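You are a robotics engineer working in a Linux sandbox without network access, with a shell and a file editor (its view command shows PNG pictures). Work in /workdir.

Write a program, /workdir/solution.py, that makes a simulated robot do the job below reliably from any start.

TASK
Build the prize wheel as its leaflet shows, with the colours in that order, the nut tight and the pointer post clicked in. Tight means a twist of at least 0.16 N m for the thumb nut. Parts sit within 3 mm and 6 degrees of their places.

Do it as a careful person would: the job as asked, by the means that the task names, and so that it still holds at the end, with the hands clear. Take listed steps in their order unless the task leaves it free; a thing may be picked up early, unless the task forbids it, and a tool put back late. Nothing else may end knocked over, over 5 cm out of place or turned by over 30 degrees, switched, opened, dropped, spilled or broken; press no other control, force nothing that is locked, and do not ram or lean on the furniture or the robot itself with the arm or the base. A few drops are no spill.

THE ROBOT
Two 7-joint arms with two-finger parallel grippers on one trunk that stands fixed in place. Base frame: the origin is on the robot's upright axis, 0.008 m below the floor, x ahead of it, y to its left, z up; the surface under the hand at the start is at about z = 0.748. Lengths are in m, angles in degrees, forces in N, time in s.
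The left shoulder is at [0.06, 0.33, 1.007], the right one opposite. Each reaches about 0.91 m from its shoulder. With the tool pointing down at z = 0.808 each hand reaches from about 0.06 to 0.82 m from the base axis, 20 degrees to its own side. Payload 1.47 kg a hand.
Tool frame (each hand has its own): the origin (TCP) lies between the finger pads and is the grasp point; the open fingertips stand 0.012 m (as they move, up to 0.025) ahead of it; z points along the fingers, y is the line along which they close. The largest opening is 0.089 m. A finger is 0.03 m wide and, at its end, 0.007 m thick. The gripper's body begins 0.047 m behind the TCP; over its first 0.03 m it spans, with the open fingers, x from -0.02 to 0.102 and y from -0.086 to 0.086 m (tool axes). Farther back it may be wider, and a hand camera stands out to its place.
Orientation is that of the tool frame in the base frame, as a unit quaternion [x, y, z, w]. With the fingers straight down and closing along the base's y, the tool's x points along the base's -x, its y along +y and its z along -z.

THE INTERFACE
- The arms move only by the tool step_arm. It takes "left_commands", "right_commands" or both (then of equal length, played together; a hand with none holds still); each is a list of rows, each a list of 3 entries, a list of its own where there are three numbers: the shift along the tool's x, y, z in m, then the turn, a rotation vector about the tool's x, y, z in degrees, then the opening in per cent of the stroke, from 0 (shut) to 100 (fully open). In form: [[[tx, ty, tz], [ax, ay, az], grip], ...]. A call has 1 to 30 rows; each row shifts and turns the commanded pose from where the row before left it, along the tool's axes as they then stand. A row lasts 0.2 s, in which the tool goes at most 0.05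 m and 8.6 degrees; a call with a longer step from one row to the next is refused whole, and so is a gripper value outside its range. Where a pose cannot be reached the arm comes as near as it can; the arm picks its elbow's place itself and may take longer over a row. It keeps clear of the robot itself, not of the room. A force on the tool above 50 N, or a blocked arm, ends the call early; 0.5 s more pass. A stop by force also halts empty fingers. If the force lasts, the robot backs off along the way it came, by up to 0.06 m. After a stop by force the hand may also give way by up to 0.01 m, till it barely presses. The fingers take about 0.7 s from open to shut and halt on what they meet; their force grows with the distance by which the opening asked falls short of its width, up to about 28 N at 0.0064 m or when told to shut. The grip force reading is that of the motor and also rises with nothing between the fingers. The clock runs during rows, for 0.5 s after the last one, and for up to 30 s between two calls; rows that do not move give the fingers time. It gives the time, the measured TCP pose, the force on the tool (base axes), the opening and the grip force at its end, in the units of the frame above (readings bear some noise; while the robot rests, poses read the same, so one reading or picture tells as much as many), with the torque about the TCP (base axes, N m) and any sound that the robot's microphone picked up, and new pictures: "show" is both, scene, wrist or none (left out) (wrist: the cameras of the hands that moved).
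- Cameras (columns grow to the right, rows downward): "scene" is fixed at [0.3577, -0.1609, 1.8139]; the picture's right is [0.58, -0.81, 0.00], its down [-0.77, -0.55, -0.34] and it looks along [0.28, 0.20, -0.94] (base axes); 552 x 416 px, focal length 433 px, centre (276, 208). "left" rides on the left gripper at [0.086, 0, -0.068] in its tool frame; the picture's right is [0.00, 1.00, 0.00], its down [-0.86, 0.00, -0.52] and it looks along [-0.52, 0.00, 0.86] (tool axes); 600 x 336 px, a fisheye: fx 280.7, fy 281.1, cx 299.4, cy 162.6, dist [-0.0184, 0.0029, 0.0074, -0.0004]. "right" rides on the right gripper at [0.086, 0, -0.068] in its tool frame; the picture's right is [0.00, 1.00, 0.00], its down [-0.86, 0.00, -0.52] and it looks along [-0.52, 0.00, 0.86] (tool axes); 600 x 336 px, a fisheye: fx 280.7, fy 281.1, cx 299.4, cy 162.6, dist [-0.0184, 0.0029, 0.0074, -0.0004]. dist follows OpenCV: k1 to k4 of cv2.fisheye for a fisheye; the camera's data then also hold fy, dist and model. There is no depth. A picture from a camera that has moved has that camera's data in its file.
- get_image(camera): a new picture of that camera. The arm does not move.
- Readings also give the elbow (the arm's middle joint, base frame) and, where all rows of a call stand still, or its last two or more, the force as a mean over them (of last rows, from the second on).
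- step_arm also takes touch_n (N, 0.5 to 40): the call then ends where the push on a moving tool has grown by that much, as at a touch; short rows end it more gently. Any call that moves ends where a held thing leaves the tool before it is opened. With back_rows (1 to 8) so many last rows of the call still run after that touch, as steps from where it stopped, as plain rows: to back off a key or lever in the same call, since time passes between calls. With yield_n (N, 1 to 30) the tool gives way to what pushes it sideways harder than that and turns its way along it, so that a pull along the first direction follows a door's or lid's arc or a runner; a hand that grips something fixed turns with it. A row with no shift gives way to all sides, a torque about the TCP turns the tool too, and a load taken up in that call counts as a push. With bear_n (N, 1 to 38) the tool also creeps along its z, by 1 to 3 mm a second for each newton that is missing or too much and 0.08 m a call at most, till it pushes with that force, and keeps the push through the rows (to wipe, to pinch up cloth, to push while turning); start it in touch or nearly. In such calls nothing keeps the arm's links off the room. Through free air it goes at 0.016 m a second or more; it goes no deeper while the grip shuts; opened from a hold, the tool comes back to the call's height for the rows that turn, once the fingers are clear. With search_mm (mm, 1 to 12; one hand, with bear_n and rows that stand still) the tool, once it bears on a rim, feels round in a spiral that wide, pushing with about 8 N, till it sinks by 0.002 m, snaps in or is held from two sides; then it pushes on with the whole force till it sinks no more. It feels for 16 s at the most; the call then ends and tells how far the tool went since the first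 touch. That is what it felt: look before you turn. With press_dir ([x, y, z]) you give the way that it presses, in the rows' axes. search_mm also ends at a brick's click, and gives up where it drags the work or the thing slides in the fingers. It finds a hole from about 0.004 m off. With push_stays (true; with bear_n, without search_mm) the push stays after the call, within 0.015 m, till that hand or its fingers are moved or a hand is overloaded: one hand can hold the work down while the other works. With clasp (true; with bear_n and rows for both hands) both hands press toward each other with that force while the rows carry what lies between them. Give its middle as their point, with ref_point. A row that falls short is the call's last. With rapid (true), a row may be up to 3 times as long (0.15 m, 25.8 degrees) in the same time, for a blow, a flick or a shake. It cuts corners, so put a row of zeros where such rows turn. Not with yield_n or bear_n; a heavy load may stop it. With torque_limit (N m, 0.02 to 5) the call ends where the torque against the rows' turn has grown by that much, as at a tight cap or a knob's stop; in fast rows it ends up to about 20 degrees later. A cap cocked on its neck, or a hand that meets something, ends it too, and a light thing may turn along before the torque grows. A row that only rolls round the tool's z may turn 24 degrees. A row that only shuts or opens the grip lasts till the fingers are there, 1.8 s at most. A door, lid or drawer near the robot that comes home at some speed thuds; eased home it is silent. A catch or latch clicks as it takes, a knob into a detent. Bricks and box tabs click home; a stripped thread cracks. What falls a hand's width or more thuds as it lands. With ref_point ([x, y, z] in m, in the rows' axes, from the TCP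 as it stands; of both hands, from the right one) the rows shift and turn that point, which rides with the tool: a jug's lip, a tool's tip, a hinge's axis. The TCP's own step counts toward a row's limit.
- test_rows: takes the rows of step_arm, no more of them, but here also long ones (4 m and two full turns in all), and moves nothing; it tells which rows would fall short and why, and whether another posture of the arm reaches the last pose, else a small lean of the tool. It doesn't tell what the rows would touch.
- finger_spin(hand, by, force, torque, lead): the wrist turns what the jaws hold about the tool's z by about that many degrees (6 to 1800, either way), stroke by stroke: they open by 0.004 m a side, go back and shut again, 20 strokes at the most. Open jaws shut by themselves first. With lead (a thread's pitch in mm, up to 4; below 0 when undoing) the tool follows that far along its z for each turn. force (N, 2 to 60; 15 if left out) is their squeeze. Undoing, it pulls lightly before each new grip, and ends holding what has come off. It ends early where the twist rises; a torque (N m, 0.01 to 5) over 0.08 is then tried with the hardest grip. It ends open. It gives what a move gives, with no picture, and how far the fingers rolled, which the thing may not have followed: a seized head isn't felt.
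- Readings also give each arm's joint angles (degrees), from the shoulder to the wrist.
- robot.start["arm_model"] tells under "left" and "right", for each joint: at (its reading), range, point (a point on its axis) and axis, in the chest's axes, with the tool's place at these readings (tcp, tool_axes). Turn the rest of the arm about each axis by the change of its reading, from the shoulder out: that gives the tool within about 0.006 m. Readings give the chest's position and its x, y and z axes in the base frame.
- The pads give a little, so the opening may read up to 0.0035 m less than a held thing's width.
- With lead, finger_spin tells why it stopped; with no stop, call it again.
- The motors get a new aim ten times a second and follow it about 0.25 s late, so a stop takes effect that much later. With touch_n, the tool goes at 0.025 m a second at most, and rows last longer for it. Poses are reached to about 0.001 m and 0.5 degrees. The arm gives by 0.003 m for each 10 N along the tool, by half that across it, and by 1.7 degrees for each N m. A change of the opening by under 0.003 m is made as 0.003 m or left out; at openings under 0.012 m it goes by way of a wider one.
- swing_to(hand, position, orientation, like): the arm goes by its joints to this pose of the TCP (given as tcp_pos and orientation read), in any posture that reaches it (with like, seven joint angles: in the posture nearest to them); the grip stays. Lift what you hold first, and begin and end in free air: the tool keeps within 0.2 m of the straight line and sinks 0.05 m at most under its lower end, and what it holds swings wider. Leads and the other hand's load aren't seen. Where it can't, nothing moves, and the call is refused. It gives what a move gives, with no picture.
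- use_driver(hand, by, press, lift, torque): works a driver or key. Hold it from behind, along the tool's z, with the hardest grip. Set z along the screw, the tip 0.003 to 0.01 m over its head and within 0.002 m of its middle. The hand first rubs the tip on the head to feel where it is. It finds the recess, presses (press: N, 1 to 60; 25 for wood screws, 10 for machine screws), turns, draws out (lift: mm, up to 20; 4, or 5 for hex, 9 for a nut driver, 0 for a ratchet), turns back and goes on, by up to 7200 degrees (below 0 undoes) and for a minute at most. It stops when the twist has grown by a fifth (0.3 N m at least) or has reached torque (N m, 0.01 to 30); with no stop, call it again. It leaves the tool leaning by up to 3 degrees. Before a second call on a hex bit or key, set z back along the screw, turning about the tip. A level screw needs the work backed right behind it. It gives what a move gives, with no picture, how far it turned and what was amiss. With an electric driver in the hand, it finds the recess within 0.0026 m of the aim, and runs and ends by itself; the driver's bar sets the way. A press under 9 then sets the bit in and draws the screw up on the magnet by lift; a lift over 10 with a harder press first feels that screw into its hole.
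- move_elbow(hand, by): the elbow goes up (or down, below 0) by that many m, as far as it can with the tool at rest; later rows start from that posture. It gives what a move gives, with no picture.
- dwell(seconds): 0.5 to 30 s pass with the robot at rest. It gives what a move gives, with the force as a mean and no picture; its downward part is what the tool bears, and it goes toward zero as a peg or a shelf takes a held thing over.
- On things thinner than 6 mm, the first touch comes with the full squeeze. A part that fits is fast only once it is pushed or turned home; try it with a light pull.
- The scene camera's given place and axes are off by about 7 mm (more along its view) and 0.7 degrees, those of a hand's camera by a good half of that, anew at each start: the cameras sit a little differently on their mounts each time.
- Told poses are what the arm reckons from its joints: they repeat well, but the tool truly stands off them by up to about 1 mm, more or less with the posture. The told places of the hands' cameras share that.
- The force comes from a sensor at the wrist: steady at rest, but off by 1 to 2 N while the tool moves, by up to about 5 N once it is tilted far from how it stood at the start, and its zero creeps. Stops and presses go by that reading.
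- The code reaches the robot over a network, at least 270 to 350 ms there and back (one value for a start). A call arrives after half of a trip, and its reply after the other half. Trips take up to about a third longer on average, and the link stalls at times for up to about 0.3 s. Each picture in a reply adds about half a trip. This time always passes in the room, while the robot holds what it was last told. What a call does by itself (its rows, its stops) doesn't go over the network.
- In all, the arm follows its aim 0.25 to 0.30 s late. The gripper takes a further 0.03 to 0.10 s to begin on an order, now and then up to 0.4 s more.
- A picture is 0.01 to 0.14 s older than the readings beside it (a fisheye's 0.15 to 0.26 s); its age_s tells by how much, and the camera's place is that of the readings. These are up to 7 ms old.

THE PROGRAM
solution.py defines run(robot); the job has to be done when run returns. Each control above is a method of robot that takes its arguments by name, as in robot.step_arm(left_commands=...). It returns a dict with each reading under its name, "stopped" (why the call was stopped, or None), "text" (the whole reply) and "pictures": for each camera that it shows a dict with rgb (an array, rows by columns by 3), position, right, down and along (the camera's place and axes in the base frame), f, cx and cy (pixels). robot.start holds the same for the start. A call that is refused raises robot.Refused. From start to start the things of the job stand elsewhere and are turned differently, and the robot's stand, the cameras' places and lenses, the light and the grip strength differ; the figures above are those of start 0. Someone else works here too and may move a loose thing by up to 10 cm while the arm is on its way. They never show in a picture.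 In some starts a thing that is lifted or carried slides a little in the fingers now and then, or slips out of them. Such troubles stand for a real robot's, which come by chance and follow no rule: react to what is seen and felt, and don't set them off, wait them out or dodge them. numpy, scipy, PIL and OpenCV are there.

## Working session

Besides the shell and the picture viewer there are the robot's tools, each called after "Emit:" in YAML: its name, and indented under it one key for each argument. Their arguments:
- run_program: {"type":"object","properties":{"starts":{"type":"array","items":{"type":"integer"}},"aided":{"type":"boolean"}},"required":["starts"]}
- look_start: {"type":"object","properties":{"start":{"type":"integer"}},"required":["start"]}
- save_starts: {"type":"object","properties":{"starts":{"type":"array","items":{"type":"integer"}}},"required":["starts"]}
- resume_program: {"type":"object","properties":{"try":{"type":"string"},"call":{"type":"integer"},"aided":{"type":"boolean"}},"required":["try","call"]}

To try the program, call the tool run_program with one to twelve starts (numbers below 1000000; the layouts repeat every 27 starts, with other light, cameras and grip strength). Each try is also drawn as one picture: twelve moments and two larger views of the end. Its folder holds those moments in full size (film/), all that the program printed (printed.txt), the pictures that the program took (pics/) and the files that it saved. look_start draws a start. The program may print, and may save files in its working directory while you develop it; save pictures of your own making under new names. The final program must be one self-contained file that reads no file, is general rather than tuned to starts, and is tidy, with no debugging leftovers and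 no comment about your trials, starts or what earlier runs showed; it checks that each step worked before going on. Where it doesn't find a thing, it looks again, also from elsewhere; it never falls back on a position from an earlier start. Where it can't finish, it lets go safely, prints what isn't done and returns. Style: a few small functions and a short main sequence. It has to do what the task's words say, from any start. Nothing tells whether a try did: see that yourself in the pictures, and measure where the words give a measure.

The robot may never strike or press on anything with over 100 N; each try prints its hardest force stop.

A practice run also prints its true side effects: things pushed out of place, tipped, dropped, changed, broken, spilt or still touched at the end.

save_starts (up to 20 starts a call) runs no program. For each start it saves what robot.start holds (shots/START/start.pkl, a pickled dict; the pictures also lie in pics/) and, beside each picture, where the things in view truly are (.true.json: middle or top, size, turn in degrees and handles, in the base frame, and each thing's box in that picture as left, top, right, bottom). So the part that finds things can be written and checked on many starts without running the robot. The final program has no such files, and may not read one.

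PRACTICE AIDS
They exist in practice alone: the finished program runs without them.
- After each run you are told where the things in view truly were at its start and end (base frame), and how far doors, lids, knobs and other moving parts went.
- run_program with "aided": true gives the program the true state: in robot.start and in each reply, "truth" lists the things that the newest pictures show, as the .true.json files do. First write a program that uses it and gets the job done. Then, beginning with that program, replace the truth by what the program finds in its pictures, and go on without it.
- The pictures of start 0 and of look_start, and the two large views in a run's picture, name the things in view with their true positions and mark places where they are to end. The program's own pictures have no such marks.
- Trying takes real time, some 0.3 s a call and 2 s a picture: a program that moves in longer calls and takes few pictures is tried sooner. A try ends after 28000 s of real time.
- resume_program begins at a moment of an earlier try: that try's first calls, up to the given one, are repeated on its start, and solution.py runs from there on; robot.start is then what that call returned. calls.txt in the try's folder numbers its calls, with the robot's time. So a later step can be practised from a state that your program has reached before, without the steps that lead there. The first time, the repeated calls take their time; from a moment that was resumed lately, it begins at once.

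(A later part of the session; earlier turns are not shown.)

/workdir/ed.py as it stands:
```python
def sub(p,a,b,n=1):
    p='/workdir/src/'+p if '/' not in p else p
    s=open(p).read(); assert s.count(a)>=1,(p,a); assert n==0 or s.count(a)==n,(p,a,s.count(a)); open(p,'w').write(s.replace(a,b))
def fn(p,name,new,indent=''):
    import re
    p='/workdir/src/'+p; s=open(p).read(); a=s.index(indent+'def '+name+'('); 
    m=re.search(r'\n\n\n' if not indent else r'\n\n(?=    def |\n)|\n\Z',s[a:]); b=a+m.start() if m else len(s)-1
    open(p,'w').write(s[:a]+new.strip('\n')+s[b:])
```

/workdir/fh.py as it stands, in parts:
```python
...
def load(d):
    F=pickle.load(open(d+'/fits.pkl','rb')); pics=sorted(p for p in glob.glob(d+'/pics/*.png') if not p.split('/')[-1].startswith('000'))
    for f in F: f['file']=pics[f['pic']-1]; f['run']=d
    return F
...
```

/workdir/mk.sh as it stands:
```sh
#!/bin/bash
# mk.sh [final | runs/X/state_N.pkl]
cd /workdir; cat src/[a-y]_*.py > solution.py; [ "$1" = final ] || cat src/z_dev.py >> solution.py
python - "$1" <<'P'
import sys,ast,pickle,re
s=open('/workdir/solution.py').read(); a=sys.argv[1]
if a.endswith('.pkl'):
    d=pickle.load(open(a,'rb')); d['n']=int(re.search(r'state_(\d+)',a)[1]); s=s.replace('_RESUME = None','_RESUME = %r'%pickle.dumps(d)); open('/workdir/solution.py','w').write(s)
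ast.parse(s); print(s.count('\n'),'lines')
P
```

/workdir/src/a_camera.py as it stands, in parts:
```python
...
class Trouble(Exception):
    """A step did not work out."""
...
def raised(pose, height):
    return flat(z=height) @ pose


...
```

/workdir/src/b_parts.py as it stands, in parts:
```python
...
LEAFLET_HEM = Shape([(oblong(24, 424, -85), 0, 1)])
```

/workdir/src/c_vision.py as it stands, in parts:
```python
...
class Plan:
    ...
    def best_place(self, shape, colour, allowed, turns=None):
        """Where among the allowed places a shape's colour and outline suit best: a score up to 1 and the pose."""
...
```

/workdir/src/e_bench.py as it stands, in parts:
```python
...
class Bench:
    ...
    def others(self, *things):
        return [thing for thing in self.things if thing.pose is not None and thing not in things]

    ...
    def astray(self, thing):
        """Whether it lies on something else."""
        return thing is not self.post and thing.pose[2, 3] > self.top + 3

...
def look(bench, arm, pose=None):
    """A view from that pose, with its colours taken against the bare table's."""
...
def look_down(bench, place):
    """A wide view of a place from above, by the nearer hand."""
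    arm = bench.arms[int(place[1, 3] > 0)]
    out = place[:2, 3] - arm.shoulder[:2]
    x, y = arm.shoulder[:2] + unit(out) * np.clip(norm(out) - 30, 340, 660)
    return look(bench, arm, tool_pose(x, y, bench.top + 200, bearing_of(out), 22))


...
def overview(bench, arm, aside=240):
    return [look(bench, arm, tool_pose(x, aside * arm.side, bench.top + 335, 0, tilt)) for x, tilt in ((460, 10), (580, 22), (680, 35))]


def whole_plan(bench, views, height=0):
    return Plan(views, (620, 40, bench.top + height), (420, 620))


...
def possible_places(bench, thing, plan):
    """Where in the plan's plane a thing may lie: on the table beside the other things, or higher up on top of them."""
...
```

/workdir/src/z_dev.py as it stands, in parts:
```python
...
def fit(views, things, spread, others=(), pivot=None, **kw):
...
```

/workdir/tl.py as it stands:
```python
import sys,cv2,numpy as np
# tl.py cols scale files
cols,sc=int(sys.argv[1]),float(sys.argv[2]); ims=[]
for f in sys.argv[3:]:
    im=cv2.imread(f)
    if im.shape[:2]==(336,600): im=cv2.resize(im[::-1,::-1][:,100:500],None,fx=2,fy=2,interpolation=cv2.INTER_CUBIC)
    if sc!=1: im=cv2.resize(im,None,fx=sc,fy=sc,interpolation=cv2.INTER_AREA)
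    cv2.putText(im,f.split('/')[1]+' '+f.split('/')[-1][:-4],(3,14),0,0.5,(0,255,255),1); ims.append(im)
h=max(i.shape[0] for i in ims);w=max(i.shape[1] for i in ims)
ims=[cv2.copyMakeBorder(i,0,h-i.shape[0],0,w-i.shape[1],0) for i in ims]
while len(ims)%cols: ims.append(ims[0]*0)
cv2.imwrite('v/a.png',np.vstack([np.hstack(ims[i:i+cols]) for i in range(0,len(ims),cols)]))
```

```bash
cd /workdir && python - <<'E'
from ed import *
fn('e_bench.py','find','''
def find(bench, thing, views, *plans, needed=0.2):
    """Looks for a thing in plans made from the views, and tells whether its edges match as well as needed."""
    if thing is bench.post:
        thing.pose = None if bench.holder.pose is None else raised(bench.holder.pose, 4)
        return thing.pose is not None
    shape, turns, spread, least = thing.shape, None, (6, 6, 0, 0, 0, {0: 0, 45: 22}.get(thing.shape.period, 6)), 0.55
    if thing is bench.leaflet:
        shape, turns, spread, least = LEAFLET_HEM, range(-24, 25, 2), (10, 25, 0, 0, 0, 3), 0
    best, best_pose = needed, thing.pose
    for plan in plans:
        score, thing.pose = plan.best_place(shape, thing.colour, possible_places(bench, thing, plan), turns)
        match = score > least and fit(views, [thing], spread, bench.others()) - 0.2 * bench.astray(thing)
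        if match > best:
            best, best_pose = match, thing.pose
    thing.pose = best_pose
    return best > needed
''')
fn('e_bench.py','seek','''
def seek(bench, thing):
    """Looks for a thing round the place where it was last, then all over the table, asking less of each look."""
    for aside, needed in ((0, 0.4), (240, 0.3), (130, 0.25), (0, 0.2), (350, 0.2)):
        if aside or thing.pose is not None:
            views = [view for arm in bench.arms for view in overview(bench, arm, aside)] if aside else [look_down(bench, thing.pose)]
            if find(bench, thing, views, *(whole_plan(bench, views, height) for height in (0, 6, 32)), needed=needed):
                return
    raise Trouble(f'the {thing.name} is nowhere to be seen')
''')
E
./mk.sh
```

```text
1235 lines
```

Emit:
run_program:
  starts: [10,11,13,16,17,18,19,22]
  aided: true

```text
start 10: the program ran to its end; ended at 920 s after 380 calls; force stops 0; side effects: none; picture: runs/021_start10/film.png
truly, at the start (base frame, m): spindle foot middle [0.649, -0.09, 0.784], turned -94.0 degrees; thrust bearing middle [0.767, 0.01, 0.754], turned 93.0 degrees; ribbed disc middle [0.548, -0.329, 0.763], turned -91.0 degrees; red prize wedge middle [0.717, 0.189, 0.762], turned -171.0 degrees; yellow prize wedge middle [0.397, 0.133, 0.762], turned 163.0 degrees; blue prize wedge middle [0.581, 0.123, 0.762], turned -103.0 degrees; green prize wedge middle [0.76, 0.364, 0.762], turned -140.0 degrees; red prize wedge middle [0.877, 0.257, 0.762], turned 68.0 degrees; yellow prize wedge middle [0.61, 0.269, 0.762], turned -10.0 degrees; blue prize wedge middle [0.454, -0.082, 0.762], turned 150.0 degrees; green prize wedge middle [0.449, 0.248, 0.762], turned -70.0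 degrees; hub cover middle [0.76, 0.09, 0.758], turned 79.0 degrees; red pointer middle [0.743, -0.325, 0.757], turned 14.0 degrees; thumb nut middle [0.676, 0.027, 0.757], turned 65.0 degrees; pointer post middle [0.745, -0.208, 0.788], turned -94.0 degrees; blue lead middle [0.428, 0.729, 0.753]
truly, at the end (base frame, m): spindle foot middle [0.649, -0.09, 0.784], turned -94.0 degrees; ribbed disc middle [0.618, -0.088, 0.789], turned -94.0 degrees; red prize wedge middle [0.68, -0.092, 0.793], turned -94.0 degrees; yellow prize wedge middle [0.664, -0.048, 0.793], turned -49.0 degrees; blue prize wedge middle [0.613, -0.149, 0.793], turned 176.0 degrees; green prize wedge middle [0.659, -0.134, 0.793], turned -139.0 degrees; red prize wedge middle [0.558, -0.084, 0.793], turned 86.0 degrees; yellow prize wedge middle [0.572, -0.128, 0.793], turned 131.0 degrees; blue prize wedge middle [0.622, -0.027, 0.793], turned -4.0 degrees; green prize wedge middle [0.578, -0.042, 0.793], turned 41.0 degrees; hub cover middle [0.619, -0.088, 0.797], turned 74.0 degrees; red pointer middle [0.725, -0.096, 0.822], turned -94.0 degrees; thumb nut middle [0.618, -0.088, 0.815], turned 114.0 degrees; pointer post middle [0.745, -0.098, 0.792], turned -94.0 degrees; blue plug middle [0.413, 0.516, 0.755], turned 176.0 degrees; yellow plug middle [0.462, 0.58, 0.756], turned 176.0 degrees
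calls 380 cpu 69

start 11: the program ran to its end; ended at 921 s after 374 calls; force stops 0; side effects: none; picture: runs/021_start11/film.png
truly, at the start (base frame, m): spindle foot middle [0.679, -0.039, 0.772], turned -93.0 degrees; thrust bearing middle [0.506, 0.176, 0.742], turned -141.0 degrees; ribbed disc middle [0.521, -0.261, 0.75], turned -98.0 degrees; red prize wedge middle [0.707, 0.189, 0.749], turned 87.0 degrees; yellow prize wedge middle [0.598, 0.276, 0.749], turned -93.0 degrees; blue prize wedge middle [0.456, -0.007, 0.749], turned -37.0 degrees; green prize wedge middle [0.697, 0.288, 0.749], turned -16.0 degrees; red prize wedge middle [0.701, 0.1, 0.749], turned -105.0 degrees; yellow prize wedge middle [0.694, 0.411, 0.749], turned 112.0 degrees; blue prize wedge middle [0.846, 0.246, 0.749], turned 66.0 degrees; green prize wedge middle [0.597, 0.188, 0.749], turned 89.0 degrees; hub cover middle [0.82, 0.364, 0.746], turned 154.0 degrees; red pointer middle [0.748, -0.34, 0.745], turned -24.0 degrees; thumb nut middle [0.406, 0.233, 0.745], turned 154.0 degrees; pointer post middle [0.776, -0.155, 0.775], turned -93.0 degrees; blue plug middle [0.432, 0.563, 0.743], turned 177.0 degrees
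truly, at the end (base frame, m): spindle foot middle [0.679, -0.039, 0.772], turned -93.0 degrees; ribbed disc middle [0.648, -0.038, 0.776], turned -94.0 degrees; red prize wedge middle [0.588, -0.034, 0.78], turned 86.0 degrees; yellow prize wedge middle [0.693, 0.002, 0.78], turned -49.0 degrees; blue prize wedge middle [0.652, 0.023, 0.78], turned -4.0 degrees; green prize wedge middle [0.689, -0.084, 0.78], turned -139.0 degrees; red prize wedge middle [0.708, -0.042, 0.78], turned -94.0 degrees; yellow prize wedge middle [0.603, -0.078, 0.78], turned 131.0 degrees; blue prize wedge middle [0.645, -0.099, 0.78], turned 176.0 degrees; green prize wedge middle [0.609, 0.008, 0.78], turned 41.0 degrees; hub cover middle [0.649, -0.038, 0.785], turned 151.0 degrees; red pointer middle [0.754, -0.043, 0.809], turned -94.0 degrees; thumb nut middle [0.648, -0.038, 0.803], turned -93.0 degrees; pointer post middle [0.775, -0.045, 0.779], turned -93.0 degrees; blue plug middle [0.432, 0.563, 0.743], turned 177.0 degrees; red plug middle [0.521, 0.562, 0.743], turned 177.0 degrees
calls 374 cpu 70

start 13: the program ran to its end; ended at 930 s after 385 calls; force stops 0; side effects: none; picture: runs/021_start13/film.png
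truly, at the start (base frame, m): spindle foot middle [0.666, -0.015, 0.776], turned -94.0 degrees; thrust bearing middle [0.46, 0.167, 0.746], turned 83.0 degrees; ribbed disc middle [0.567, -0.243, 0.754], turned -95.0 degrees; red prize wedge middle [0.696, 0.213, 0.753], turned 86.0 degrees; yellow prize wedge middle [0.59, 0.312, 0.753], turned -93.0 degrees; blue prize wedge middle [0.574, 0.161, 0.753], turned 64.0 degrees; green prize wedge middle [0.699, 0.412, 0.753], turned 143.0 degrees; red prize wedge middle [0.834, 0.308, 0.753], turned -5.0 degrees; yellow prize wedge middle [0.388, 0.285, 0.753], turned -109.0 degrees; blue prize wedge middle [0.72, 0.295, 0.753], turned -90.0 degrees; green prize wedge middle [0.47, -0.062, 0.753], turned -106.0 degrees; hub cover middle [0.702, 0.126, 0.75], turned 105.0 degrees; red pointer middle [0.783, -0.302, 0.749], turned 158.0 degrees; thumb nut middle [0.482, 0.241, 0.749], turned -76.0 degrees; pointer post middle [0.763, -0.132, 0.779], turned -94.0 degrees; lane divider middle [0.614, -0.423, 0.773], turned -94.0 degrees
truly, at the end (base frame, m): spindle foot middle [0.666, -0.015, 0.776], turned -94.0 degrees; ribbed disc middle [0.636, -0.013, 0.78], turned -94.0 degrees; red prize wedge middle [0.696, -0.017, 0.784], turned -94.0 degrees; yellow prize wedge middle [0.682, 0.027, 0.784], turned -49.0 degrees; blue prize wedge middle [0.64, 0.048, 0.784], turned -4.0 degrees; green prize wedge middle [0.676, -0.059, 0.784], turned -139.0 degrees; red prize wedge middle [0.575, -0.009, 0.784], turned 86.0 degrees; yellow prize wedge middle [0.59, -0.053, 0.784], turned 131.0 degrees; blue prize wedge middle [0.632, -0.074, 0.784], turned 176.0 degrees; green prize wedge middle [0.596, 0.033, 0.784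], turned 41.0 degrees; hub cover middle [0.636, -0.013, 0.789], turned 101.0 degrees; red pointer middle [0.742, -0.02, 0.813], turned -94.0 degrees; thumb nut middle [0.636, -0.013, 0.807], turned 53.0 degrees; pointer post middle [0.763, -0.021, 0.784], turned -94.0 degrees; blue plug middle [0.425, 0.589, 0.747], turned 176.0 degrees; red plug middle [0.513, 0.588, 0.747], turned 176.0 degrees
calls 385 cpu 70

start 16: the program ran to its end; ended at 284 s after 117 calls; force stops 0; side effects: none; picture: runs/021_start16/film.png
truly, at the start (base frame, m): spindle foot middle [0.682, 0.06, 0.774], turned -88.0 degrees; thrust bearing middle [0.784, 0.169, 0.744], turned 91.0 degrees; ribbed disc middle [0.545, -0.173, 0.753], turned 170.0 degrees; red prize wedge middle [0.687, 0.29, 0.752], turned 92.0 degrees; yellow prize wedge middle [0.541, 0.361, 0.752], turned -97.0 degrees; blue prize wedge middle [0.485, 0.094, 0.752], turned 58.0 degrees; green prize wedge middle [0.65, 0.504, 0.752], turned 54.0 degrees; red prize wedge middle [0.693, 0.203, 0.752], turned -84.0 degrees; yellow prize wedge middle [0.543, 0.463, 0.752], turned -176.0 degrees; blue prize wedge middle [0.728, 0.378, 0.752], turned -81.0 degrees; green prize wedge middle [0.569, 0.24, 0.752], turned 93.0 degrees; hub cover middle [0.779, 0.256, 0.748], turned 103.0 degrees; red pointer middle [0.884, -0.193, 0.747], turned -158.0 degrees; thumb nut middle [0.491, 0.187, 0.747], turned -55.0 degrees; pointer post middle [0.791, -0.046, 0.778], turned -88.0 degrees; blue plug middle [0.377, 0.635, 0.745], turned -178.0 degrees
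truly, at the end (base frame, m): spindle foot middle [0.682, 0.06, 0.774], turned -88.0 degrees; thrust bearing middle [0.784, 0.169, 0.744], turned 91.0 degrees; ribbed disc middle [0.545, -0.173, 0.753], turned 170.0 degrees; red prize wedge middle [0.687, 0.29, 0.752], turned 92.0 degrees; yellow prize wedge middle [0.541, 0.361, 0.752], turned -97.0 degrees; blue prize wedge middle [0.485, 0.094, 0.752], turned 58.0 degrees; green prize wedge middle [0.65, 0.504, 0.752], turned 54.0 degrees; red prize wedge middle [0.693, 0.203, 0.752], turned -84.0 degrees; yellow prize wedge middle [0.543, 0.463, 0.752], turned -176.0 degrees; blue prize wedge middle [0.728, 0.378, 0.752], turned -81.0 degrees; green prize wedge middle [0.569, 0.24, 0.752], turned 93.0 degrees; hub cover middle [0.779, 0.256, 0.748], turned 103.0 degrees; red pointer middle [0.884, -0.193, 0.747], turned -158.0 degrees; thumb nut middle [0.491, 0.187, 0.747], turned -55.0 degrees; pointer post middle [0.791, -0.046, 0.778], turned -88.0 degrees; blue plug middle [0.377, 0.635, 0.745], turned -178.0 degrees
# 115 Not done: the leaflet is nowhere to be seen. Still loose: disc, red wedge, yellow wedge, green wedge, blue wedge, red wedge, yellow wedge, green wedge, blue wedge, cover, post, pointer, bearing, nut.
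calls 117 cpu 68

start 17: the program ran to its end; ended at 893 s after 363 calls; force stops 0; side effects: none; picture: runs/021_start17/film.png
truly, at the start (base frame, m): spindle foot middle [0.63, -0.076, 0.768], turned -91.0 degrees; thrust bearing middle [0.732, 0.033, 0.738], turned 74.0 degrees; ribbed disc middle [0.519, -0.304, 0.746], turned -175.0 degrees; red prize wedge middle [0.649, 0.153, 0.745], turned 89.0 degrees; yellow prize wedge middle [0.381, 0.261, 0.745], turned -9.0 degrees; blue prize wedge middle [0.348, 0.118, 0.745], turned -66.0 degrees; green prize wedge middle [0.689, 0.333, 0.745], turned 3.0 degrees; red prize wedge middle [0.632, 0.065, 0.745], turned -90.0 degrees; yellow prize wedge middle [0.521, 0.281, 0.745], turned 87.0 degrees; blue prize wedge middle [0.651, 0.233, 0.745], turned -91.0 degrees; green prize wedge middle [0.504, 0.163, 0.745], turned 97.0 degrees; hub cover middle [0.734, 0.138, 0.742], turned 174.0 degrees; red pointer middle [0.698, -0.302, 0.741], turned 25.0 degrees; thumb nut middle [0.795, 0.309, 0.741], turned 79.0 degrees; pointer post middle [0.732, -0.188, 0.771], turned -91.0 degrees; red plug middle [0.448, 0.519, 0.739], turned 179.0 degrees
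truly, at the end (base frame, m): spindle foot middle [0.628, -0.076, 0.768], turned -92.0 degrees; ribbed disc middle [0.598, -0.075, 0.772], turned 178.0 degrees; red prize wedge middle [0.537, -0.073, 0.776], turned 88.0 degrees; yellow prize wedge middle [0.553, -0.117, 0.776], turned 133.0 degrees; blue prize wedge middle [0.6, -0.014, 0.776], turned -2.0 degrees; green prize wedge middle [0.639, -0.12, 0.776], turned -137.0 degrees; red prize wedge middle [0.658, -0.077, 0.776], turned -92.0 degrees; yellow prize wedge middle [0.642, -0.034, 0.776], turned -47.0 degrees; blue prize wedge middle [0.596, -0.136, 0.776], turned 178.0 degrees; green prize wedge middle [0.557, -0.031, 0.776], turned 43.0 degrees; hub cover middle [0.598, -0.075, 0.781], turned 172.0 degrees; red pointer middle [0.704, -0.079, 0.805], turned -92.0 degrees; thumb nut middle [0.598, -0.075, 0.799], turned -157.0 degrees; pointer post middle [0.725, -0.079, 0.775], turned -92.0 degrees; blue plug middle [0.36, 0.516, 0.739], turned 179.0 degrees; red plug middle [0.448, 0.519, 0.739], turned 179.0 degrees
calls 363 cpu 70

start 18: the program ran to its end; ended at 942 s after 395 calls; force stops 0; side effects: none; picture: runs/021_start18/film.png
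truly, at the start (base frame, m): spindle foot middle [0.671, -0.016, 0.777], turned -84.0 degrees; thrust bearing middle [0.744, 0.282, 0.747], turned 9.0 degrees; ribbed disc middle [0.601, -0.261, 0.756], turned 75.0 degrees; red prize wedge middle [0.659, 0.214, 0.755], turned 96.0 degrees; yellow prize wedge middle [0.544, 0.285, 0.755], turned -86.0 degrees; blue prize wedge middle [0.453, 0.061, 0.755], turned 75.0 degrees; green prize wedge middle [0.717, 0.411, 0.755], turned -159.0 degrees; red prize wedge middle [0.666, 0.127, 0.755], turned -80.0 degrees; yellow prize wedge middle [0.597, 0.432, 0.755], turned 64.0 degrees; blue prize wedge middle [0.65, 0.294, 0.755], turned -84.0 degrees; green prize wedge middle [0.407, 0.287, 0.755], turned -26.0 degrees; hub cover middle [0.755, 0.18, 0.751], turned 115.0 degrees; red pointer middle [0.873, -0.321, 0.75], turned -19.0 degrees; thumb nut middle [0.493, 0.158, 0.75], turned 147.0 degrees; pointer post middle [0.787, -0.113, 0.781], turned -84.0 degrees; red plug middle [0.412, 0.55, 0.749], turned -174.0 degrees
truly, at the end (base frame, m): spindle foot middle [0.671, -0.016, 0.777], turned -84.0 degrees; ribbed disc middle [0.64, -0.019, 0.782], turned 96.0 degrees; red prize wedge middle [0.58, -0.026, 0.786], turned 96.0 degrees; yellow prize wedge middle [0.679, 0.029, 0.786], turned -39.0 degrees; blue prize wedge middle [0.634, 0.041, 0.786], turned 6.0 degrees; green prize wedge middle [0.689, -0.057, 0.786], turned -129.0 degrees; red prize wedge middle [0.7, -0.012, 0.786], turned -84.0 degrees; yellow prize wedge middle [0.603, -0.066, 0.786], turned 142.0 degrees; blue prize wedge middle [0.647, -0.079, 0.786], turned -174.0 degrees; green prize wedge middle [0.593, 0.019, 0.786], turned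 51.0 degrees; hub cover middle [0.641, -0.019, 0.79], turned 121.0 degrees; red pointer middle [0.746, -0.007, 0.815], turned -84.0 degrees; thumb nut middle [0.64, -0.019, 0.808], turned -70.0 degrees; pointer post middle [0.767, -0.005, 0.785], turned -84.0 degrees; blue plug middle [0.325, 0.535, 0.748], turned -174.0 degrees; red plug middle [0.412, 0.55, 0.749], turned -174.0 degrees
# 173 Mishap: the fingers missed the green wedge
calls 395 cpu 78

start 19: the program ran to its end; ended at 951 s after 385 calls; force stops 0; side effects: none; picture: runs/021_start19/film.png
truly, at the start (base frame, m): spindle foot middle [0.65, -0.128, 0.768], turned -90.0 degrees; thrust bearing middle [0.414, -0.063, 0.738], turned -42.0 degrees; ribbed disc middle [0.477, -0.36, 0.746], turned -74.0 degrees; red prize wedge middle [0.687, 0.095, 0.745], turned 86.0 degrees; yellow prize wedge middle [0.558, 0.188, 0.745], turned -86.0 degrees; blue prize wedge middle [0.441, 0.025, 0.745], turned 176.0 degrees; green prize wedge middle [0.803, 0.296, 0.745], turned -89.0 degrees; red prize wedge middle [0.564, 0.01, 0.745], turned -90.0 degrees; yellow prize wedge middle [0.548, 0.294, 0.745], turned 176.0 degrees; blue prize wedge middle [0.69, 0.203, 0.745], turned -111.0 degrees; green prize wedge middle [0.55, 0.102, 0.745], turned 90.0 degrees; hub cover middle [0.703, 0.004, 0.742], turned -169.0 degrees; red pointer middle [0.74, -0.396, 0.741], turned 19.0 degrees; thumb nut middle [0.833, 0.103, 0.741], turned -68.0 degrees; pointer post middle [0.755, -0.238, 0.771], turned -90.0 degrees; lane divider middle [0.625, -0.539, 0.765], turned -90.0 degrees
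truly, at the end (base frame, m): spindle foot middle [0.65, -0.128, 0.768], turned -90.0 degrees; ribbed disc middle [0.62, -0.129, 0.772], turned -43.0 degrees; red prize wedge middle [0.56, -0.13, 0.776], turned 91.0 degrees; yellow prize wedge middle [0.662, -0.084, 0.776], turned -44.0 degrees; blue prize wedge middle [0.618, -0.068, 0.776], turned 1.0 degrees; green prize wedge middle [0.665, -0.17, 0.776], turned -133.0 degrees; red prize wedge middle [0.682, -0.126, 0.776], turned -88.0 degrees; yellow prize wedge middle [0.579, -0.173, 0.776], turned 137.0 degrees; blue prize wedge middle [0.622, -0.189, 0.776], turned -179.0 degrees; green prize wedge middle [0.576, -0.087, 0.776], turned 47.0 degrees; hub cover middle [0.62, -0.128, 0.781], turned 164.0 degrees; red pointer middle [0.726, -0.128, 0.805], turned -90.0 degrees; thumb nut middle [0.62, -0.128, 0.799], turned 62.0 degrees; pointer post middle [0.747, -0.128, 0.775], turned -90.0 degrees; blue plug middle [0.368, 0.458, 0.739], turned -180.0 degrees; yellow plug middle [0.412, 0.526, 0.74], turned -180.0 degrees
# 222 Mishap: the fingers missed the blue wedge
calls 385 cpu 78

start 22: the program ran to its end; ended at 1061 s after 445 calls; force stops 0; side effects: none; picture: runs/021_start22/film.png
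truly, at the start (base frame, m): spindle foot middle [0.681, -0.033, 0.772], turned -84.0 degrees; thrust bearing middle [0.711, -0.159, 0.742], turned 17.0 degrees; ribbed disc middle [0.548, -0.276, 0.751], turned 98.0 degrees; red prize wedge middle [0.675, 0.218, 0.75], turned 22.0 degrees; yellow prize wedge middle [0.516, 0.264, 0.75], turned -88.0 degrees; blue prize wedge middle [0.551, 0.131, 0.75], turned 114.0 degrees; green prize wedge middle [0.624, 0.363, 0.75], turned 76.0 degrees; red prize wedge middle [0.661, 0.11, 0.75], turned -81.0 degrees; yellow prize wedge middle [0.396, 0.345, 0.75], turned 115.0 degrees; blue prize wedge middle [0.751, 0.363, 0.75], turned -168.0 degrees; green prize wedge middle [0.456, -0.056, 0.75], turned 11.0 degrees; hub cover middle [0.77, 0.12, 0.746], turned 113.0 degrees; red pointer middle [0.923, -0.344, 0.745], turned 175.0 degrees; thumb nut middle [0.755, 0.285, 0.745], turned 102.0 degrees; pointer post middle [0.796, -0.132, 0.776], turned -84.0 degrees; blue plug middle [0.342, 0.522, 0.743], turned -174.0 degrees
truly, at the end (base frame, m): spindle foot middle [0.681, -0.033, 0.772], turned -84.0 degrees; ribbed disc middle [0.651, -0.036, 0.777], turned 96.0 degrees; red prize wedge middle [0.591, -0.043, 0.781], turned 96.0 degrees; yellow prize wedge middle [0.689, 0.011, 0.781], turned -39.0 degrees; blue prize wedge middle [0.644, 0.024, 0.781], turned 6.0 degrees; green prize wedge middle [0.698, -0.075, 0.781], turned -129.0 degrees; red prize wedge middle [0.711, -0.03, 0.781], turned -85.0 degrees; yellow prize wedge middle [0.613, -0.083, 0.781], turned 141.0 degrees; blue prize wedge middle [0.657, -0.096, 0.781], turned -174.0 degrees; green prize wedge middle [0.604, 0.002, 0.781], turned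 51.0 degrees; hub cover middle [0.651, -0.036, 0.785], turned 119.0 degrees; red pointer middle [0.757, -0.025, 0.809], turned -84.0 degrees; thumb nut middle [0.65, -0.036, 0.803], turned -113.0 degrees; pointer post middle [0.777, -0.024, 0.78], turned -84.0 degrees; blue plug middle [0.342, 0.522, 0.743], turned -174.0 degrees; red plug middle [0.429, 0.535, 0.744], turned -174.0 degrees
# 321 Mishap: the pointer is out of reach
# 342 Mishap: the pointer is out of reach
# 367 Mishap: the pointer is out of reach
# 413 Mishap: the right arm refused: it found no way there; nothing moved
calls 445 cpu 114
```

```bash
cd /workdir && grep -n "leaflet\|place paper" runs/021_start16/log.txt | cut -c1-150 | head -30; ls runs/021_start16/pics | head -20; grep -h "fit leaflet" runs/02[01]*/log.txt | cut -c1-90 | awk '{print $4}' | tr '\n' ' '; echo; grep -n "best_grasp pointer [0-9i]\|TROUBLE\|fit pointer\|REFUSED" runs/021_start22/log.txt | cut -c1-330
```

```text
25:  place paper 233 0.62 [322. 178. 745.] 0
26:  fit leaflet 1 0.04 [14.6  1.8  0. ] [0.  0.  2.2] at [336.6 179.8 745. ] 2.2  
103:  place paper 233 0.61 [316.  164.  739.7] 0
104:  fit leaflet 1 0.03 [12.7  4.4  0. ] [ 0.   0.  -0.6] at [328.7 168.4 739.7] -0.6  
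130:> seek leaflet
150:  place paper 233 0.63 [318.  224.  739.7] 2
151:  fit leaflet 1 0.05 [ 10.4 -13.    0. ] [ 0.   0.  -0.7] at [328.8 211.4 739.7] 1.3  
152:  place paper 233 0.11 [646.   30.  745.7] 22
153:  fit leaflet 1 0.11 [  0.3 -10.3   0. ] [0. 0. 4.] at [650.1  20.5 745.7] 26.0  
154:  place paper 233 0.09 [650.   30.  771.7] 20
155:  fit leaflet 1 0.1 [-1.7 -6.8  0. ] [0.  0.  3.9] at [650.7  23.  771.7] 23.9  
175:  place paper 233 0.57 [314.  320.  739.7] 2
176:  fit leaflet 1 0.05 [-6.4  0.9  0. ] [0. 0. 0.] at [307.6 320.7 739.7] 2.0  
177:  place paper 233 0.12 [648.   30.  745.7] 22
178:  fit leaflet 1 0.11 [-2.6  2.1  0. ] [0. 0. 1.] at [644.8  31.  745.7] 23.0  
179:  place paper 233 0.1 [650.   28.  771.7] 22
180:  fit leaflet 1 0.1 [-5.1  0.1  0. ] [0.  0.  1.1] at [645.2  26.2 771.7] 23.1  
198:  place paper 233 0.67 [316.  238.  739.7] 2
199:  fit leaflet 1 0.07 [10.2 38.3  0. ] [0. 0. 3.] at [324.9 276.6 739.7] 5.0  
200:  place paper 233 0.11 [644.   28.  745.7] 22
201:  fit leaflet 1 0.15 [ 2.7 -8.7  0. ] [0.  0.  2.6] at [649.8  21.  745.7] 24.6  
202:  place paper 233 0.09 [652.    8.  771.7] 20
203:  fit leaflet 1 0.13 [ 6.4 19.5  0. ] [0.  0.  3.5] at [651.3  28.5 771.7] 23.5  
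204:! TROUBLE seek leaflet the leaflet is nowhere to be seen
000_left.json
000_left.png
000_right.json
000_right.png
000_scene.json
000_scene.png
008_left.json
008_left.png
010_left.json
010_left.png
013_left.json
013_left.png
019_right.json
019_right.png
022_right.json
022_right.png
024_right.json
024_right.png
039_right.json
039_right.png
0.57 0.74 0.55 0.71 0.54 0.8 0.58 0.75 0.57 0.75 0.56 0.8 0.62 0.74 0.04 0.03 0.05 0.11 0.1 0.05 0.11 0.1 0.07 0.15 0.13 0.47 0.67 0.53 0.75 0.44 0.68 0.48 0.72 
49:  fit pointer 1 0.41 [0.5 0.2 0. ] [ 0.  0. -6.] at [ 915.8 -357.5  745. ] 84.0  
128:  fit pointer 1 0.55 [-0.5 -0.4  0. ] [ 0.   0.  -4.8] at [ 920.4 -362.5  737. ] 85.2  
641:< best_grasp pointer 481.9 ('right', 258, 50) cpu 0.0
643:< best_grasp pointer 477.7 ('right', 258, 50) cpu 0.1
644:! TROUBLE fetch pointer foot the pointer is out of reach
665:  fit pointer 1 0 [ 0. -0.  0.] [ 0.  0. -0.] at [736. -20. 743.] 84.0 err [-185.2  344.2    6. ] -1.0 tilt 0 
684:  fit pointer 1 0.54 [-0.8 -0.5  0. ] [ 0.   0.  -4.7] at [ 920.5 -362.8  737. ] 85.3  
686:  fit pointer 1 0 [-0.7  2.4  0. ] [0.  0.  9.6] at [739.6 -34.7 743. ] 99.6  
690:< best_grasp pointer 486.6 ('right', 258, 50) cpu 0.0
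692:< best_grasp pointer 482.3 ('right', 258, 50) cpu 0.1
693:! TROUBLE fetch pointer foot the pointer is out of reach
718:  fit pointer 1 0 [ 0. -0.  0.] [ 0.  0. -0.] at [736. -20. 743.] 84.0 err [-185.2  344.2    6. ] -1.0 tilt 0 
737:  fit pointer 1 0.55 [-1.1 -0.5  0. ] [ 0.   0.  -4.5] at [ 920.5 -363.1  737. ] 85.5  
739:  fit pointer 1 0 [0. 0. 0.] [0. 0. 0.] at [742. -36. 743.] 90.0  
743:< best_grasp pointer 206.7 ('right', 246, 50) cpu 0.0
745:< best_grasp pointer 203.6 ('right', 246, 50) cpu 0.1
746:! TROUBLE fetch pointer foot the pointer is out of reach
771:  fit pointer 1 0 [ 0. -0.  0.] [ 0.  0. -0.] at [736. -20. 743.] 84.0 err [-185.2  344.2    6. ] -1.0 tilt 0 
790:  fit pointer 1 0.54 [-0.7 -0.4  0. ] [ 0.   0.  -4.7] at [ 920.4 -362.7  737. ] 85.3  
792:  fit pointer 1 0 [-0.7  2.5  0. ] [0.  0.  9.6] at [739.5 -34.7 743. ] 99.6  
796:< best_grasp pointer 195.0 ('right', 246, 50) cpu 0.0
798:< best_grasp pointer 191.8 ('right', 246, 50) cpu 0.1
808:  fit pointer 1 0.58 [0.7 0.5 0. ] [0. 0. 1.] at [ 919.5 -362.5  737. ] 85.0 err [-1.8  1.8  0. ] -0.0 tilt 0 
826:< best_grasp pointer 17.0 ('right', 180, 20) cpu 0.1
828:   # 413 swing_to right REFUSED it found no way there; nothing moved {'hand': 'right', 'position': [0.46525, 0.003701670514300348, 0.8335740078082574], 'orientation': [0.8812379186104581, -0.36502069756588956, 0.2774403024010415, 0.11491953600340424], 'like': [54.875840165764274, 25.0376925373468, 0.0, 113.95397836393715, 0.
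829:! TROUBLE locate pointer the right arm refused: it found no way there; nothing moved
851:  fit pointer 1 0.63 [-0.5 -1.   0. ] [0.  0.  0.5] at [475.   -0.5 737. ] 90.5 err [-2.   0.8  0. ] 0.5 tilt 0 
856:< best_grasp pointer 16.8 ('right', 180, 20) cpu 0.1
862:  fit pointer 1 0.63 [1.  0.6 0. ] [0.  0.  0.3] at [476.  -0. 737.] 90.3 err [-1.   1.3  0. ] 0.3 tilt 0 
877:  fit pointer 1 0.19 [-0.6  0.4 -0. ] [-0. -0.  0.] at [774.3 -22.3 836.1] -174.3 err [-1.8  0.5  0.1] -0.3 tilt 0 
887:  fit pointer 1 0.55 [-2.3  0.   0. ] [ 0.   0.  -0.1] at [775.9 -22.5 801. ] -174.3 err [-1.3  0.4  0. ] -0.3 tilt 0 
```

```bash
cd /workdir && python tl.py 2 1 $(ls runs/021_start16/pics/*.png | grep -v 000_ | sed -n '2p;3p;5p;6p')
```

```text
(no output)
```

View /workdir/v/a.png

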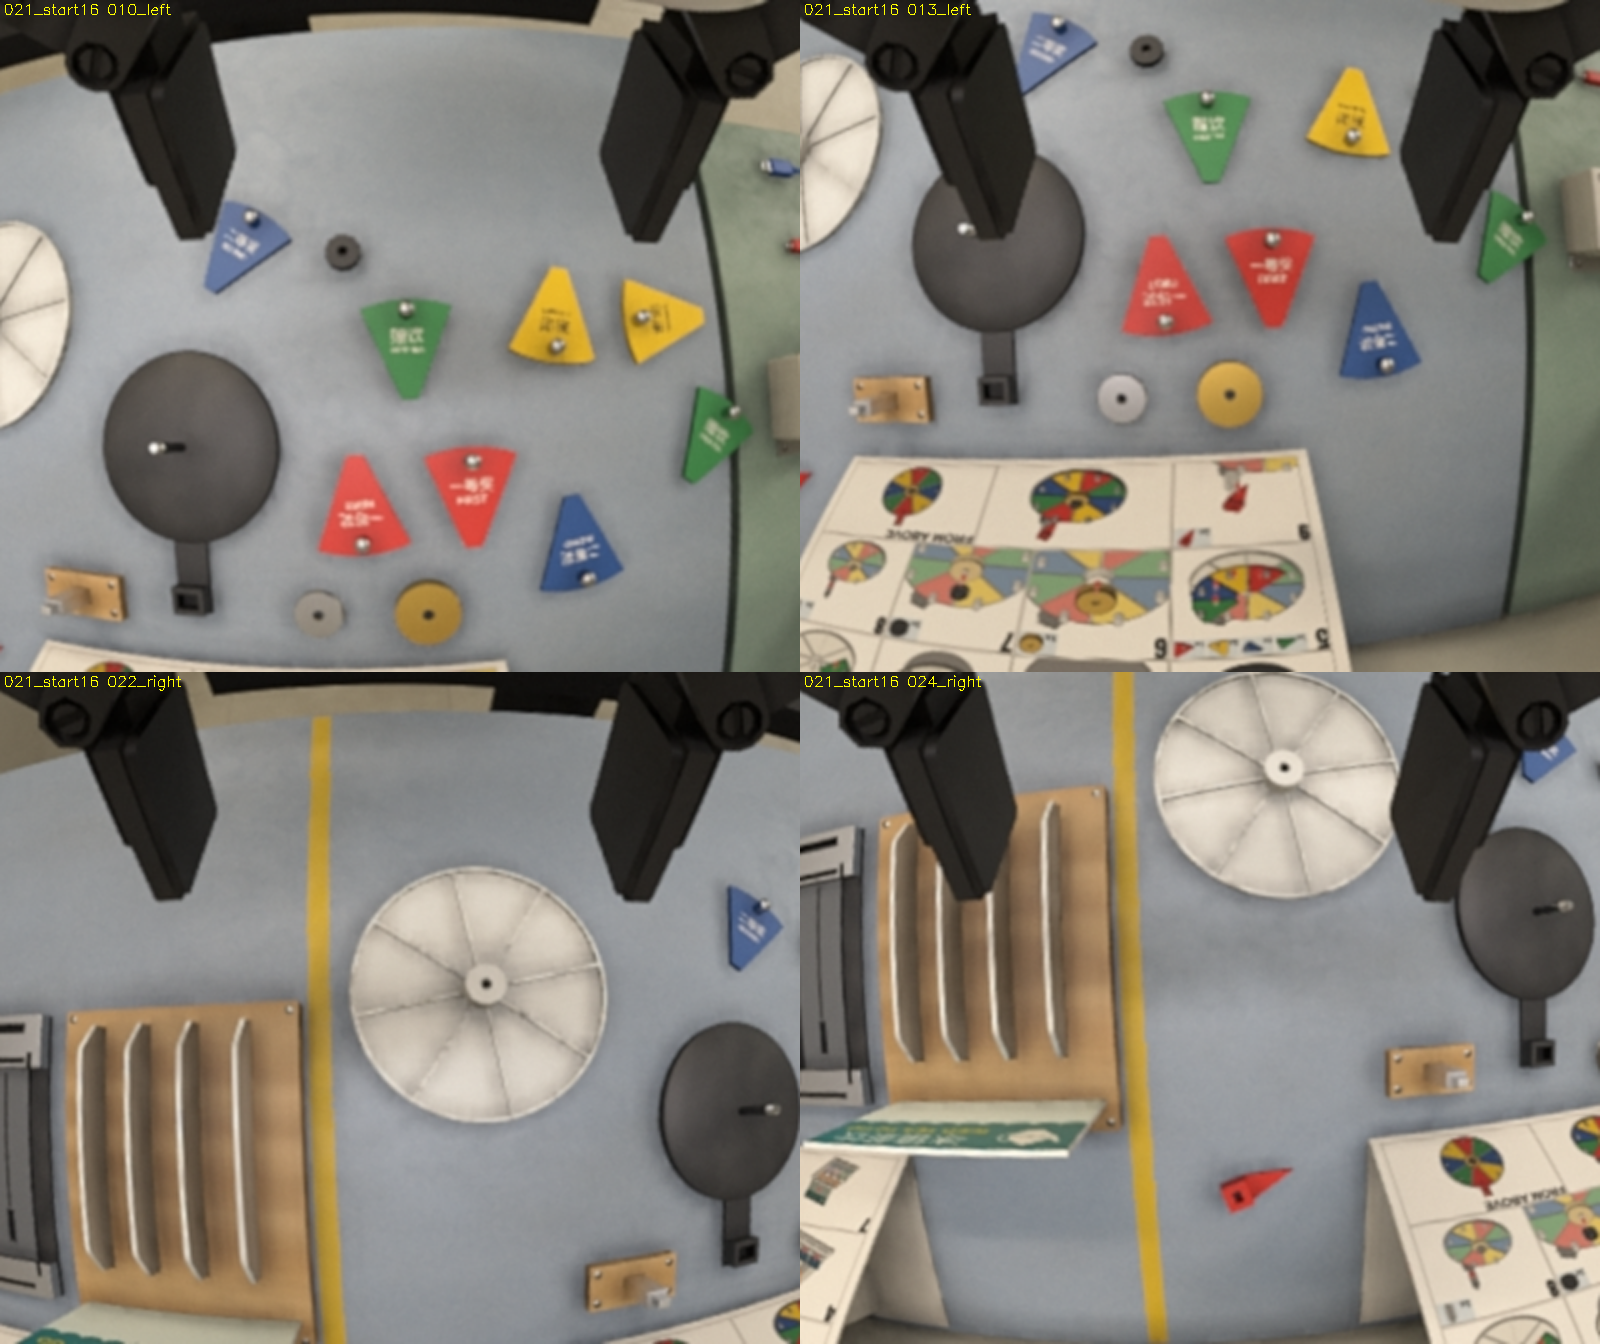

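```bash
cd /workdir && python - <<'E'
import cv2,glob,numpy as np
a=cv2.imread('runs/021_start22/pics/000_scene.png'); 
p=sorted(glob.glob('runs/021_start22/pics/*right.png'))
b=cv2.imread(p[3])[::-1,::-1]
print(p[3], sorted(glob.glob('runs/021_start22/film/*')))
a=cv2.resize(a,None,fx=1.6,fy=1.6,interpolation=cv2.INTER_CUBIC); b=cv2.resize(b[:,100:500],None,fx=a.shape[0]/336,fy=a.shape[0]/336,interpolation=cv2.INTER_CUBIC)
cv2.imwrite('v/a.png',np.hstack([a,b]))
E
sed -n 796,830p runs/021_start22/log.txt | cut -c1-150
```

```text
runs/021_start22/pics/025_right.png ['runs/021_start22/film/00_0s.png', 'runs/021_start22/film/01_35s.png', 'runs/021_start22/film/02_83s.png', 'runs/021_start22/film/03_120s.png', 'runs/021_start22/film/04_175s.png', 'runs/021_start22/film/05_244s.png', 'runs/021_start22/film/06_303s.png', 'runs/021_start22/film/07_420s.png', 'runs/021_start22/film/08_519s.png', 'runs/021_start22/film/09_805s.png', 'runs/021_start22/film/10_942s.png', 'runs/021_start22/film/11_1061s.png']
< best_grasp pointer 195.0 ('right', 246, 50) cpu 0.0
> best_grasp pointer
< best_grasp pointer 191.8 ('right', 246, 50) cpu 0.1
> locate pointer
   # 393 959.8 swing l   [ 520.5  367.1 1070.7] F [-0.3, 0.6, 0.9] Tz -0.01 w 88.8 [ -6 -17   2 122  -3  56  12] 
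   # 394 961.4 swing l   [ 359.3  497.3 1067.4] F [-0.3, 0.6, 1.0] Tz 0.02 w 88.8 [-29 -26   0 126   0  80   0] 
   # 395 963.1 swing r   [ 540.4 -448.3 1034. ] F [0.3, 0.5, 0.5] Tz -0.03 w 88.8 [-17  -8   5 120  -5  53  19] 
   # 396 964.8 swing r   [ 718.  -398.5  959.8] F [0.3, 0.5, 0.3] Tz -0.06 w 88.8 [  9  20 -14 104 -20  27  41] 
   # 397 967.5 swing r   [ 895.1 -348.5  886.6] F [0.2, 0.6, 0.8] Tz -0.09 w 88.8 [ 14  61 -23  59 -23  21  57] 
   # 398 968.7 swing r   [ 895.8 -349.2  848. ] F [-0.1, 2.5, 1.8] Tz -0.2 w 88.8 [ 14  65 -24  58 -23  19  60] 
   # 399 970.2 step_ r 2 {'show': 'wrist'} [ 895.  -349.2  846.6] F [0.3, 0.6, 0.8] Tz -0.08 w 72.3  
  place red 52 0.77 [ 919.9 -363.2  737. ] 84
  fit pointer 1 0.58 [0.7 0.5 0. ] [0. 0. 1.] at [ 919.5 -362.5  737. ] 85.0 err [-1.8  1.8  0. ] -0.0 tilt 0 
< locate pointer True
> take_hold pointer
   # 400 972.4 step_ r 4  [ 911.3 -358.1  794.4] F [-0.1, 0.7, 1.1] Tz -0.07 w 35.7  
   # 401 974.4 step_ r 6 {'touch_n': 5} [ 911.2 -358.2  771.2] F [0.3, 0.8, 1.2] Tz -0.11 w 35.7  
   # 402 975.9 step_ r 1  [ 911.2 -357.8  771.7] F [0.3, 0.6, 1.9] Tz -0.1 w 21.9  
   # 403 977.6 step_ r 4  [ 911.2 -357.4  788.6] F [0.5, 0.6, 0.8] Tz -0.11 w 21.9  
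> set_down right
   # 404 979.6 swing r   [ 820.5 -285.9  802.3] F [0.3, 0.7, 0.8] Tz -0.1 w 21.9 [ 32  59 -38  86 -28   1  73] 
   # 405 981.6 swing r   [ 730.2 -214.   851.5] F [0.5, 0.7, 0.5] Tz -0.1 w 21.9 [ 59  49 -49 111  19  -5  31] 
   # 406 983.1 swing r   [ 640.5 -143.6  853.4] F [0.1, 0.6, 0.7] Tz -0.08 w 21.9 [ 79  44 -55 127  23 -10  32] 
   # 407 984.6 swing r   [550.3 -71.4 855.4] F [0.4, 0.6, 0.4] Tz -0.09 w 21.9 [103  44 -63 137  28  -9  34] 
   # 408 986.1 swing r   [460.2  -0.2 857.3] F [0.2, 0.6, 0.4] Tz -0.09 w 21.9 [126  49 -70 141  34  -2  38] 
   # 409 987.5 swing r   [460.4  -0.2 796.5] F [0.3, 0.4, 0.5] Tz -0.06 w 21.9 [116  53 -57 139  35 -10  42] 
   # 410 990.4 step_ r 12 {'touch_n': 3} [461.3  -0.7 772.1] F [0.3, 0.5, 1.1] Tz -0.09 w 21.9  ["stopped in row 11 (right hand): the force on the too
   # 411 991.7 step_ r 1  [461.1   0.3 772.1] F [0.2, 0.6, 0.6] Tz -0.08 w 33.9  
   # 412 993.4 step_ r 4  [460.5  -0.1 816.1] F [0.1, 0.4, 0.3] Tz -0.07 w 33.9  
> best_grasp pointer
< best_grasp pointer 17.0 ('right', 180, 20) cpu 0.1
> locate pointer
   # 413 swing_to right REFUSED it found no way there; nothing moved {'hand': 'right', 'position': [0.46525, 0.003701670514300348, 0.8335740078082574]
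! TROUBLE locate pointer the right arm refused: it found no way there; nothing moved
> let_go 
```

View /workdir/v/a.png

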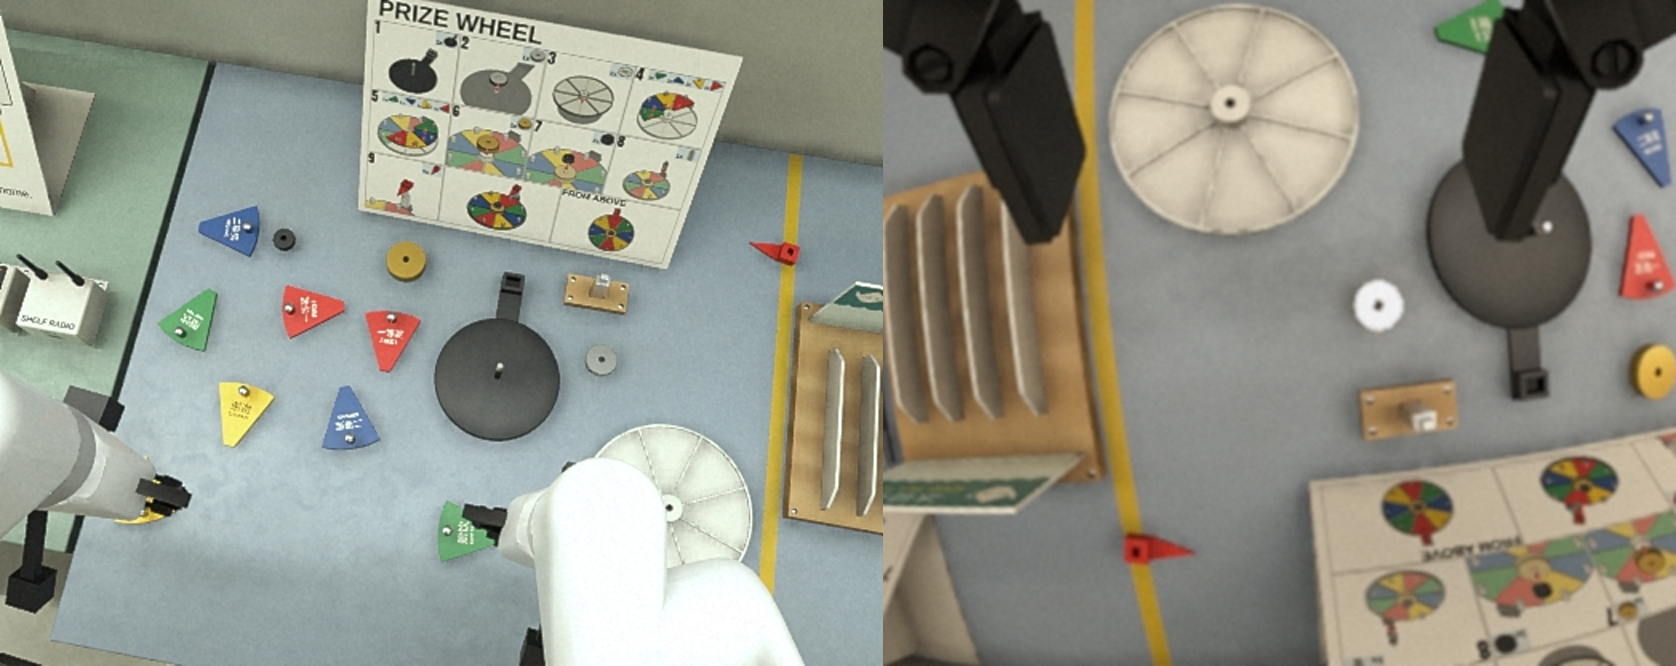

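```bash
cd /workdir && cat plan_test.py; wc -l fake.py; sed -n 1,60p fake.py; ls shots | head -40 | tr '\n' ' '; python - <<'E'
import pickle
s=pickle.load(open('shots/0/start.pkl','rb')); print(s['arm_model']['right']['range'])
E
```

```text
from fake import *
for s in S10:
    b=truebench(s); out=[]; t0=time.time()
    for a in b.arms[::-1]: park(b,a)
    F=b.foot
    jobs=[(b.bearing,flat(z=16),54),(b.disc,flat(z=26),44)]+[(w,flat(yaw=45*k)@flat(89,z=31),6) for k,w in enumerate(b.wedges)]+[(b.cover,flat(z=39),31),(b.nut,flat(z=57.5),12),(b.post,flat(125.7,z=8),15),(b.pointer,flat(125.7,z=64,yaw=180),13)]
    T=(0,10,20,30,40,50,-10)
    for th,off,entry in jobs:
      try:
        for i in range(3):
            g=best_grasp(b,th,F.pose,alike(th,off),[0] if th is b.nut else T); goal=None
            if g.cost>35 and th is not b.post:
                place=flat(*b.free_spot(th.shape.radius+25,th)); r=best_grasp(b,th,place,[flat(yaw=y) for y in range(0,360,45)],T)
                if r.cost+12<g.cost: g=r; goal=place@g.goal
            out.append(f"{th.name[:3]}{'*' if goal is not None else ''}:{g.cost:.0f}")
            a=g.arm; out[-1]+=a.hand[0]+str(round(bearing_of((-g.tool[2,2],g.tool[2,0]))))
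            go(b,a,stand_off(th.pose@g.tool)); a.swing(th.pose@g.tool); a.robot.st[a.hand+'_grip_width']=g.width/1000; a.load,a.hold=th,inv(g.tool); a.swing(raised(a.pose,18))
            end=F.pose@g.goal if goal is None else goal
            travel(b,a,raised(end@g.tool,22+(entry if goal is None else 0))); a.swing(end@g.tool); a.load=None; a.robot.st[a.hand+'_grip_width']=.0888; a.swing(raised(a.pose,55)@frame((0,0,-25)))
            if goal is None: break
      except Exception as e: out.append(repr(e)); [setattr(a,"load",None) for a in b.arms]
    print(s,b.arms[0].robot.n,round(time.time()-t0),*out)
23 fake.py
# planner test on true layouts, no simulator
from dv import *
class FR:
    class Refused(Exception): pass
    def __init__(s,st): s.start=st; s.st=dict(st); s.n=0
    def swing_to(s,hand,position,orientation,like):
        s.n+=1; s.st[hand+'_tcp_pos']=position; s.st[hand+'_orientation']=orientation; s.st[hand+'_joint angles']=like; return dict(s.st)
def truebench(s):
    st=pickle.load(open(f'/workdir/shots/{s}/start.pkl','rb')); b=Bench(FR(st)); al={}
    for f in glob.glob(f'/workdir/shots/{s}/**/*.true.json',recursive=True):
        d=json.load(open(f)); d=d if isinstance(d,list) else d.get('things',d)
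        for t in d: al[(t['name'],tuple(t.get('centre',())))]=t
    al=list(al.values()) if s not in S10 else alltruth(s)
    for t in al:
        if t['name'] not in KIND: continue
        sh,c=KIND[t['name']]
        th=[x for x in b.things if x.shape is globals()[sh] and x.colour==c and x.pose is None]
        if th: th[0].pose=truepose(t)
    b.top=b.others()[0].pose[2,3]
    if b.holder.pose is not None:
        b.post.pose=b.holder.pose; b.holder.pose=raised(b.post.pose,-4)
        h=flat(*b.holder.pose[:3,3],wrap(yaw_of(b.holder.pose),180)); b.axes=h@flat(y=-270+420); b.half_width=420
    return b
0 1 10 11 12 13 14 15 16 17 18 19 2 20 21 22 23 24 25 26 3 4 5 6 7 8 9 [[-175.0, 175.0], [-116.0, 118.0], [-175.0, 175.0], [-3.0, 181.0], [-175.0, 175.0], [-95.0, 178.0], [-175.0, 175.0]]
```

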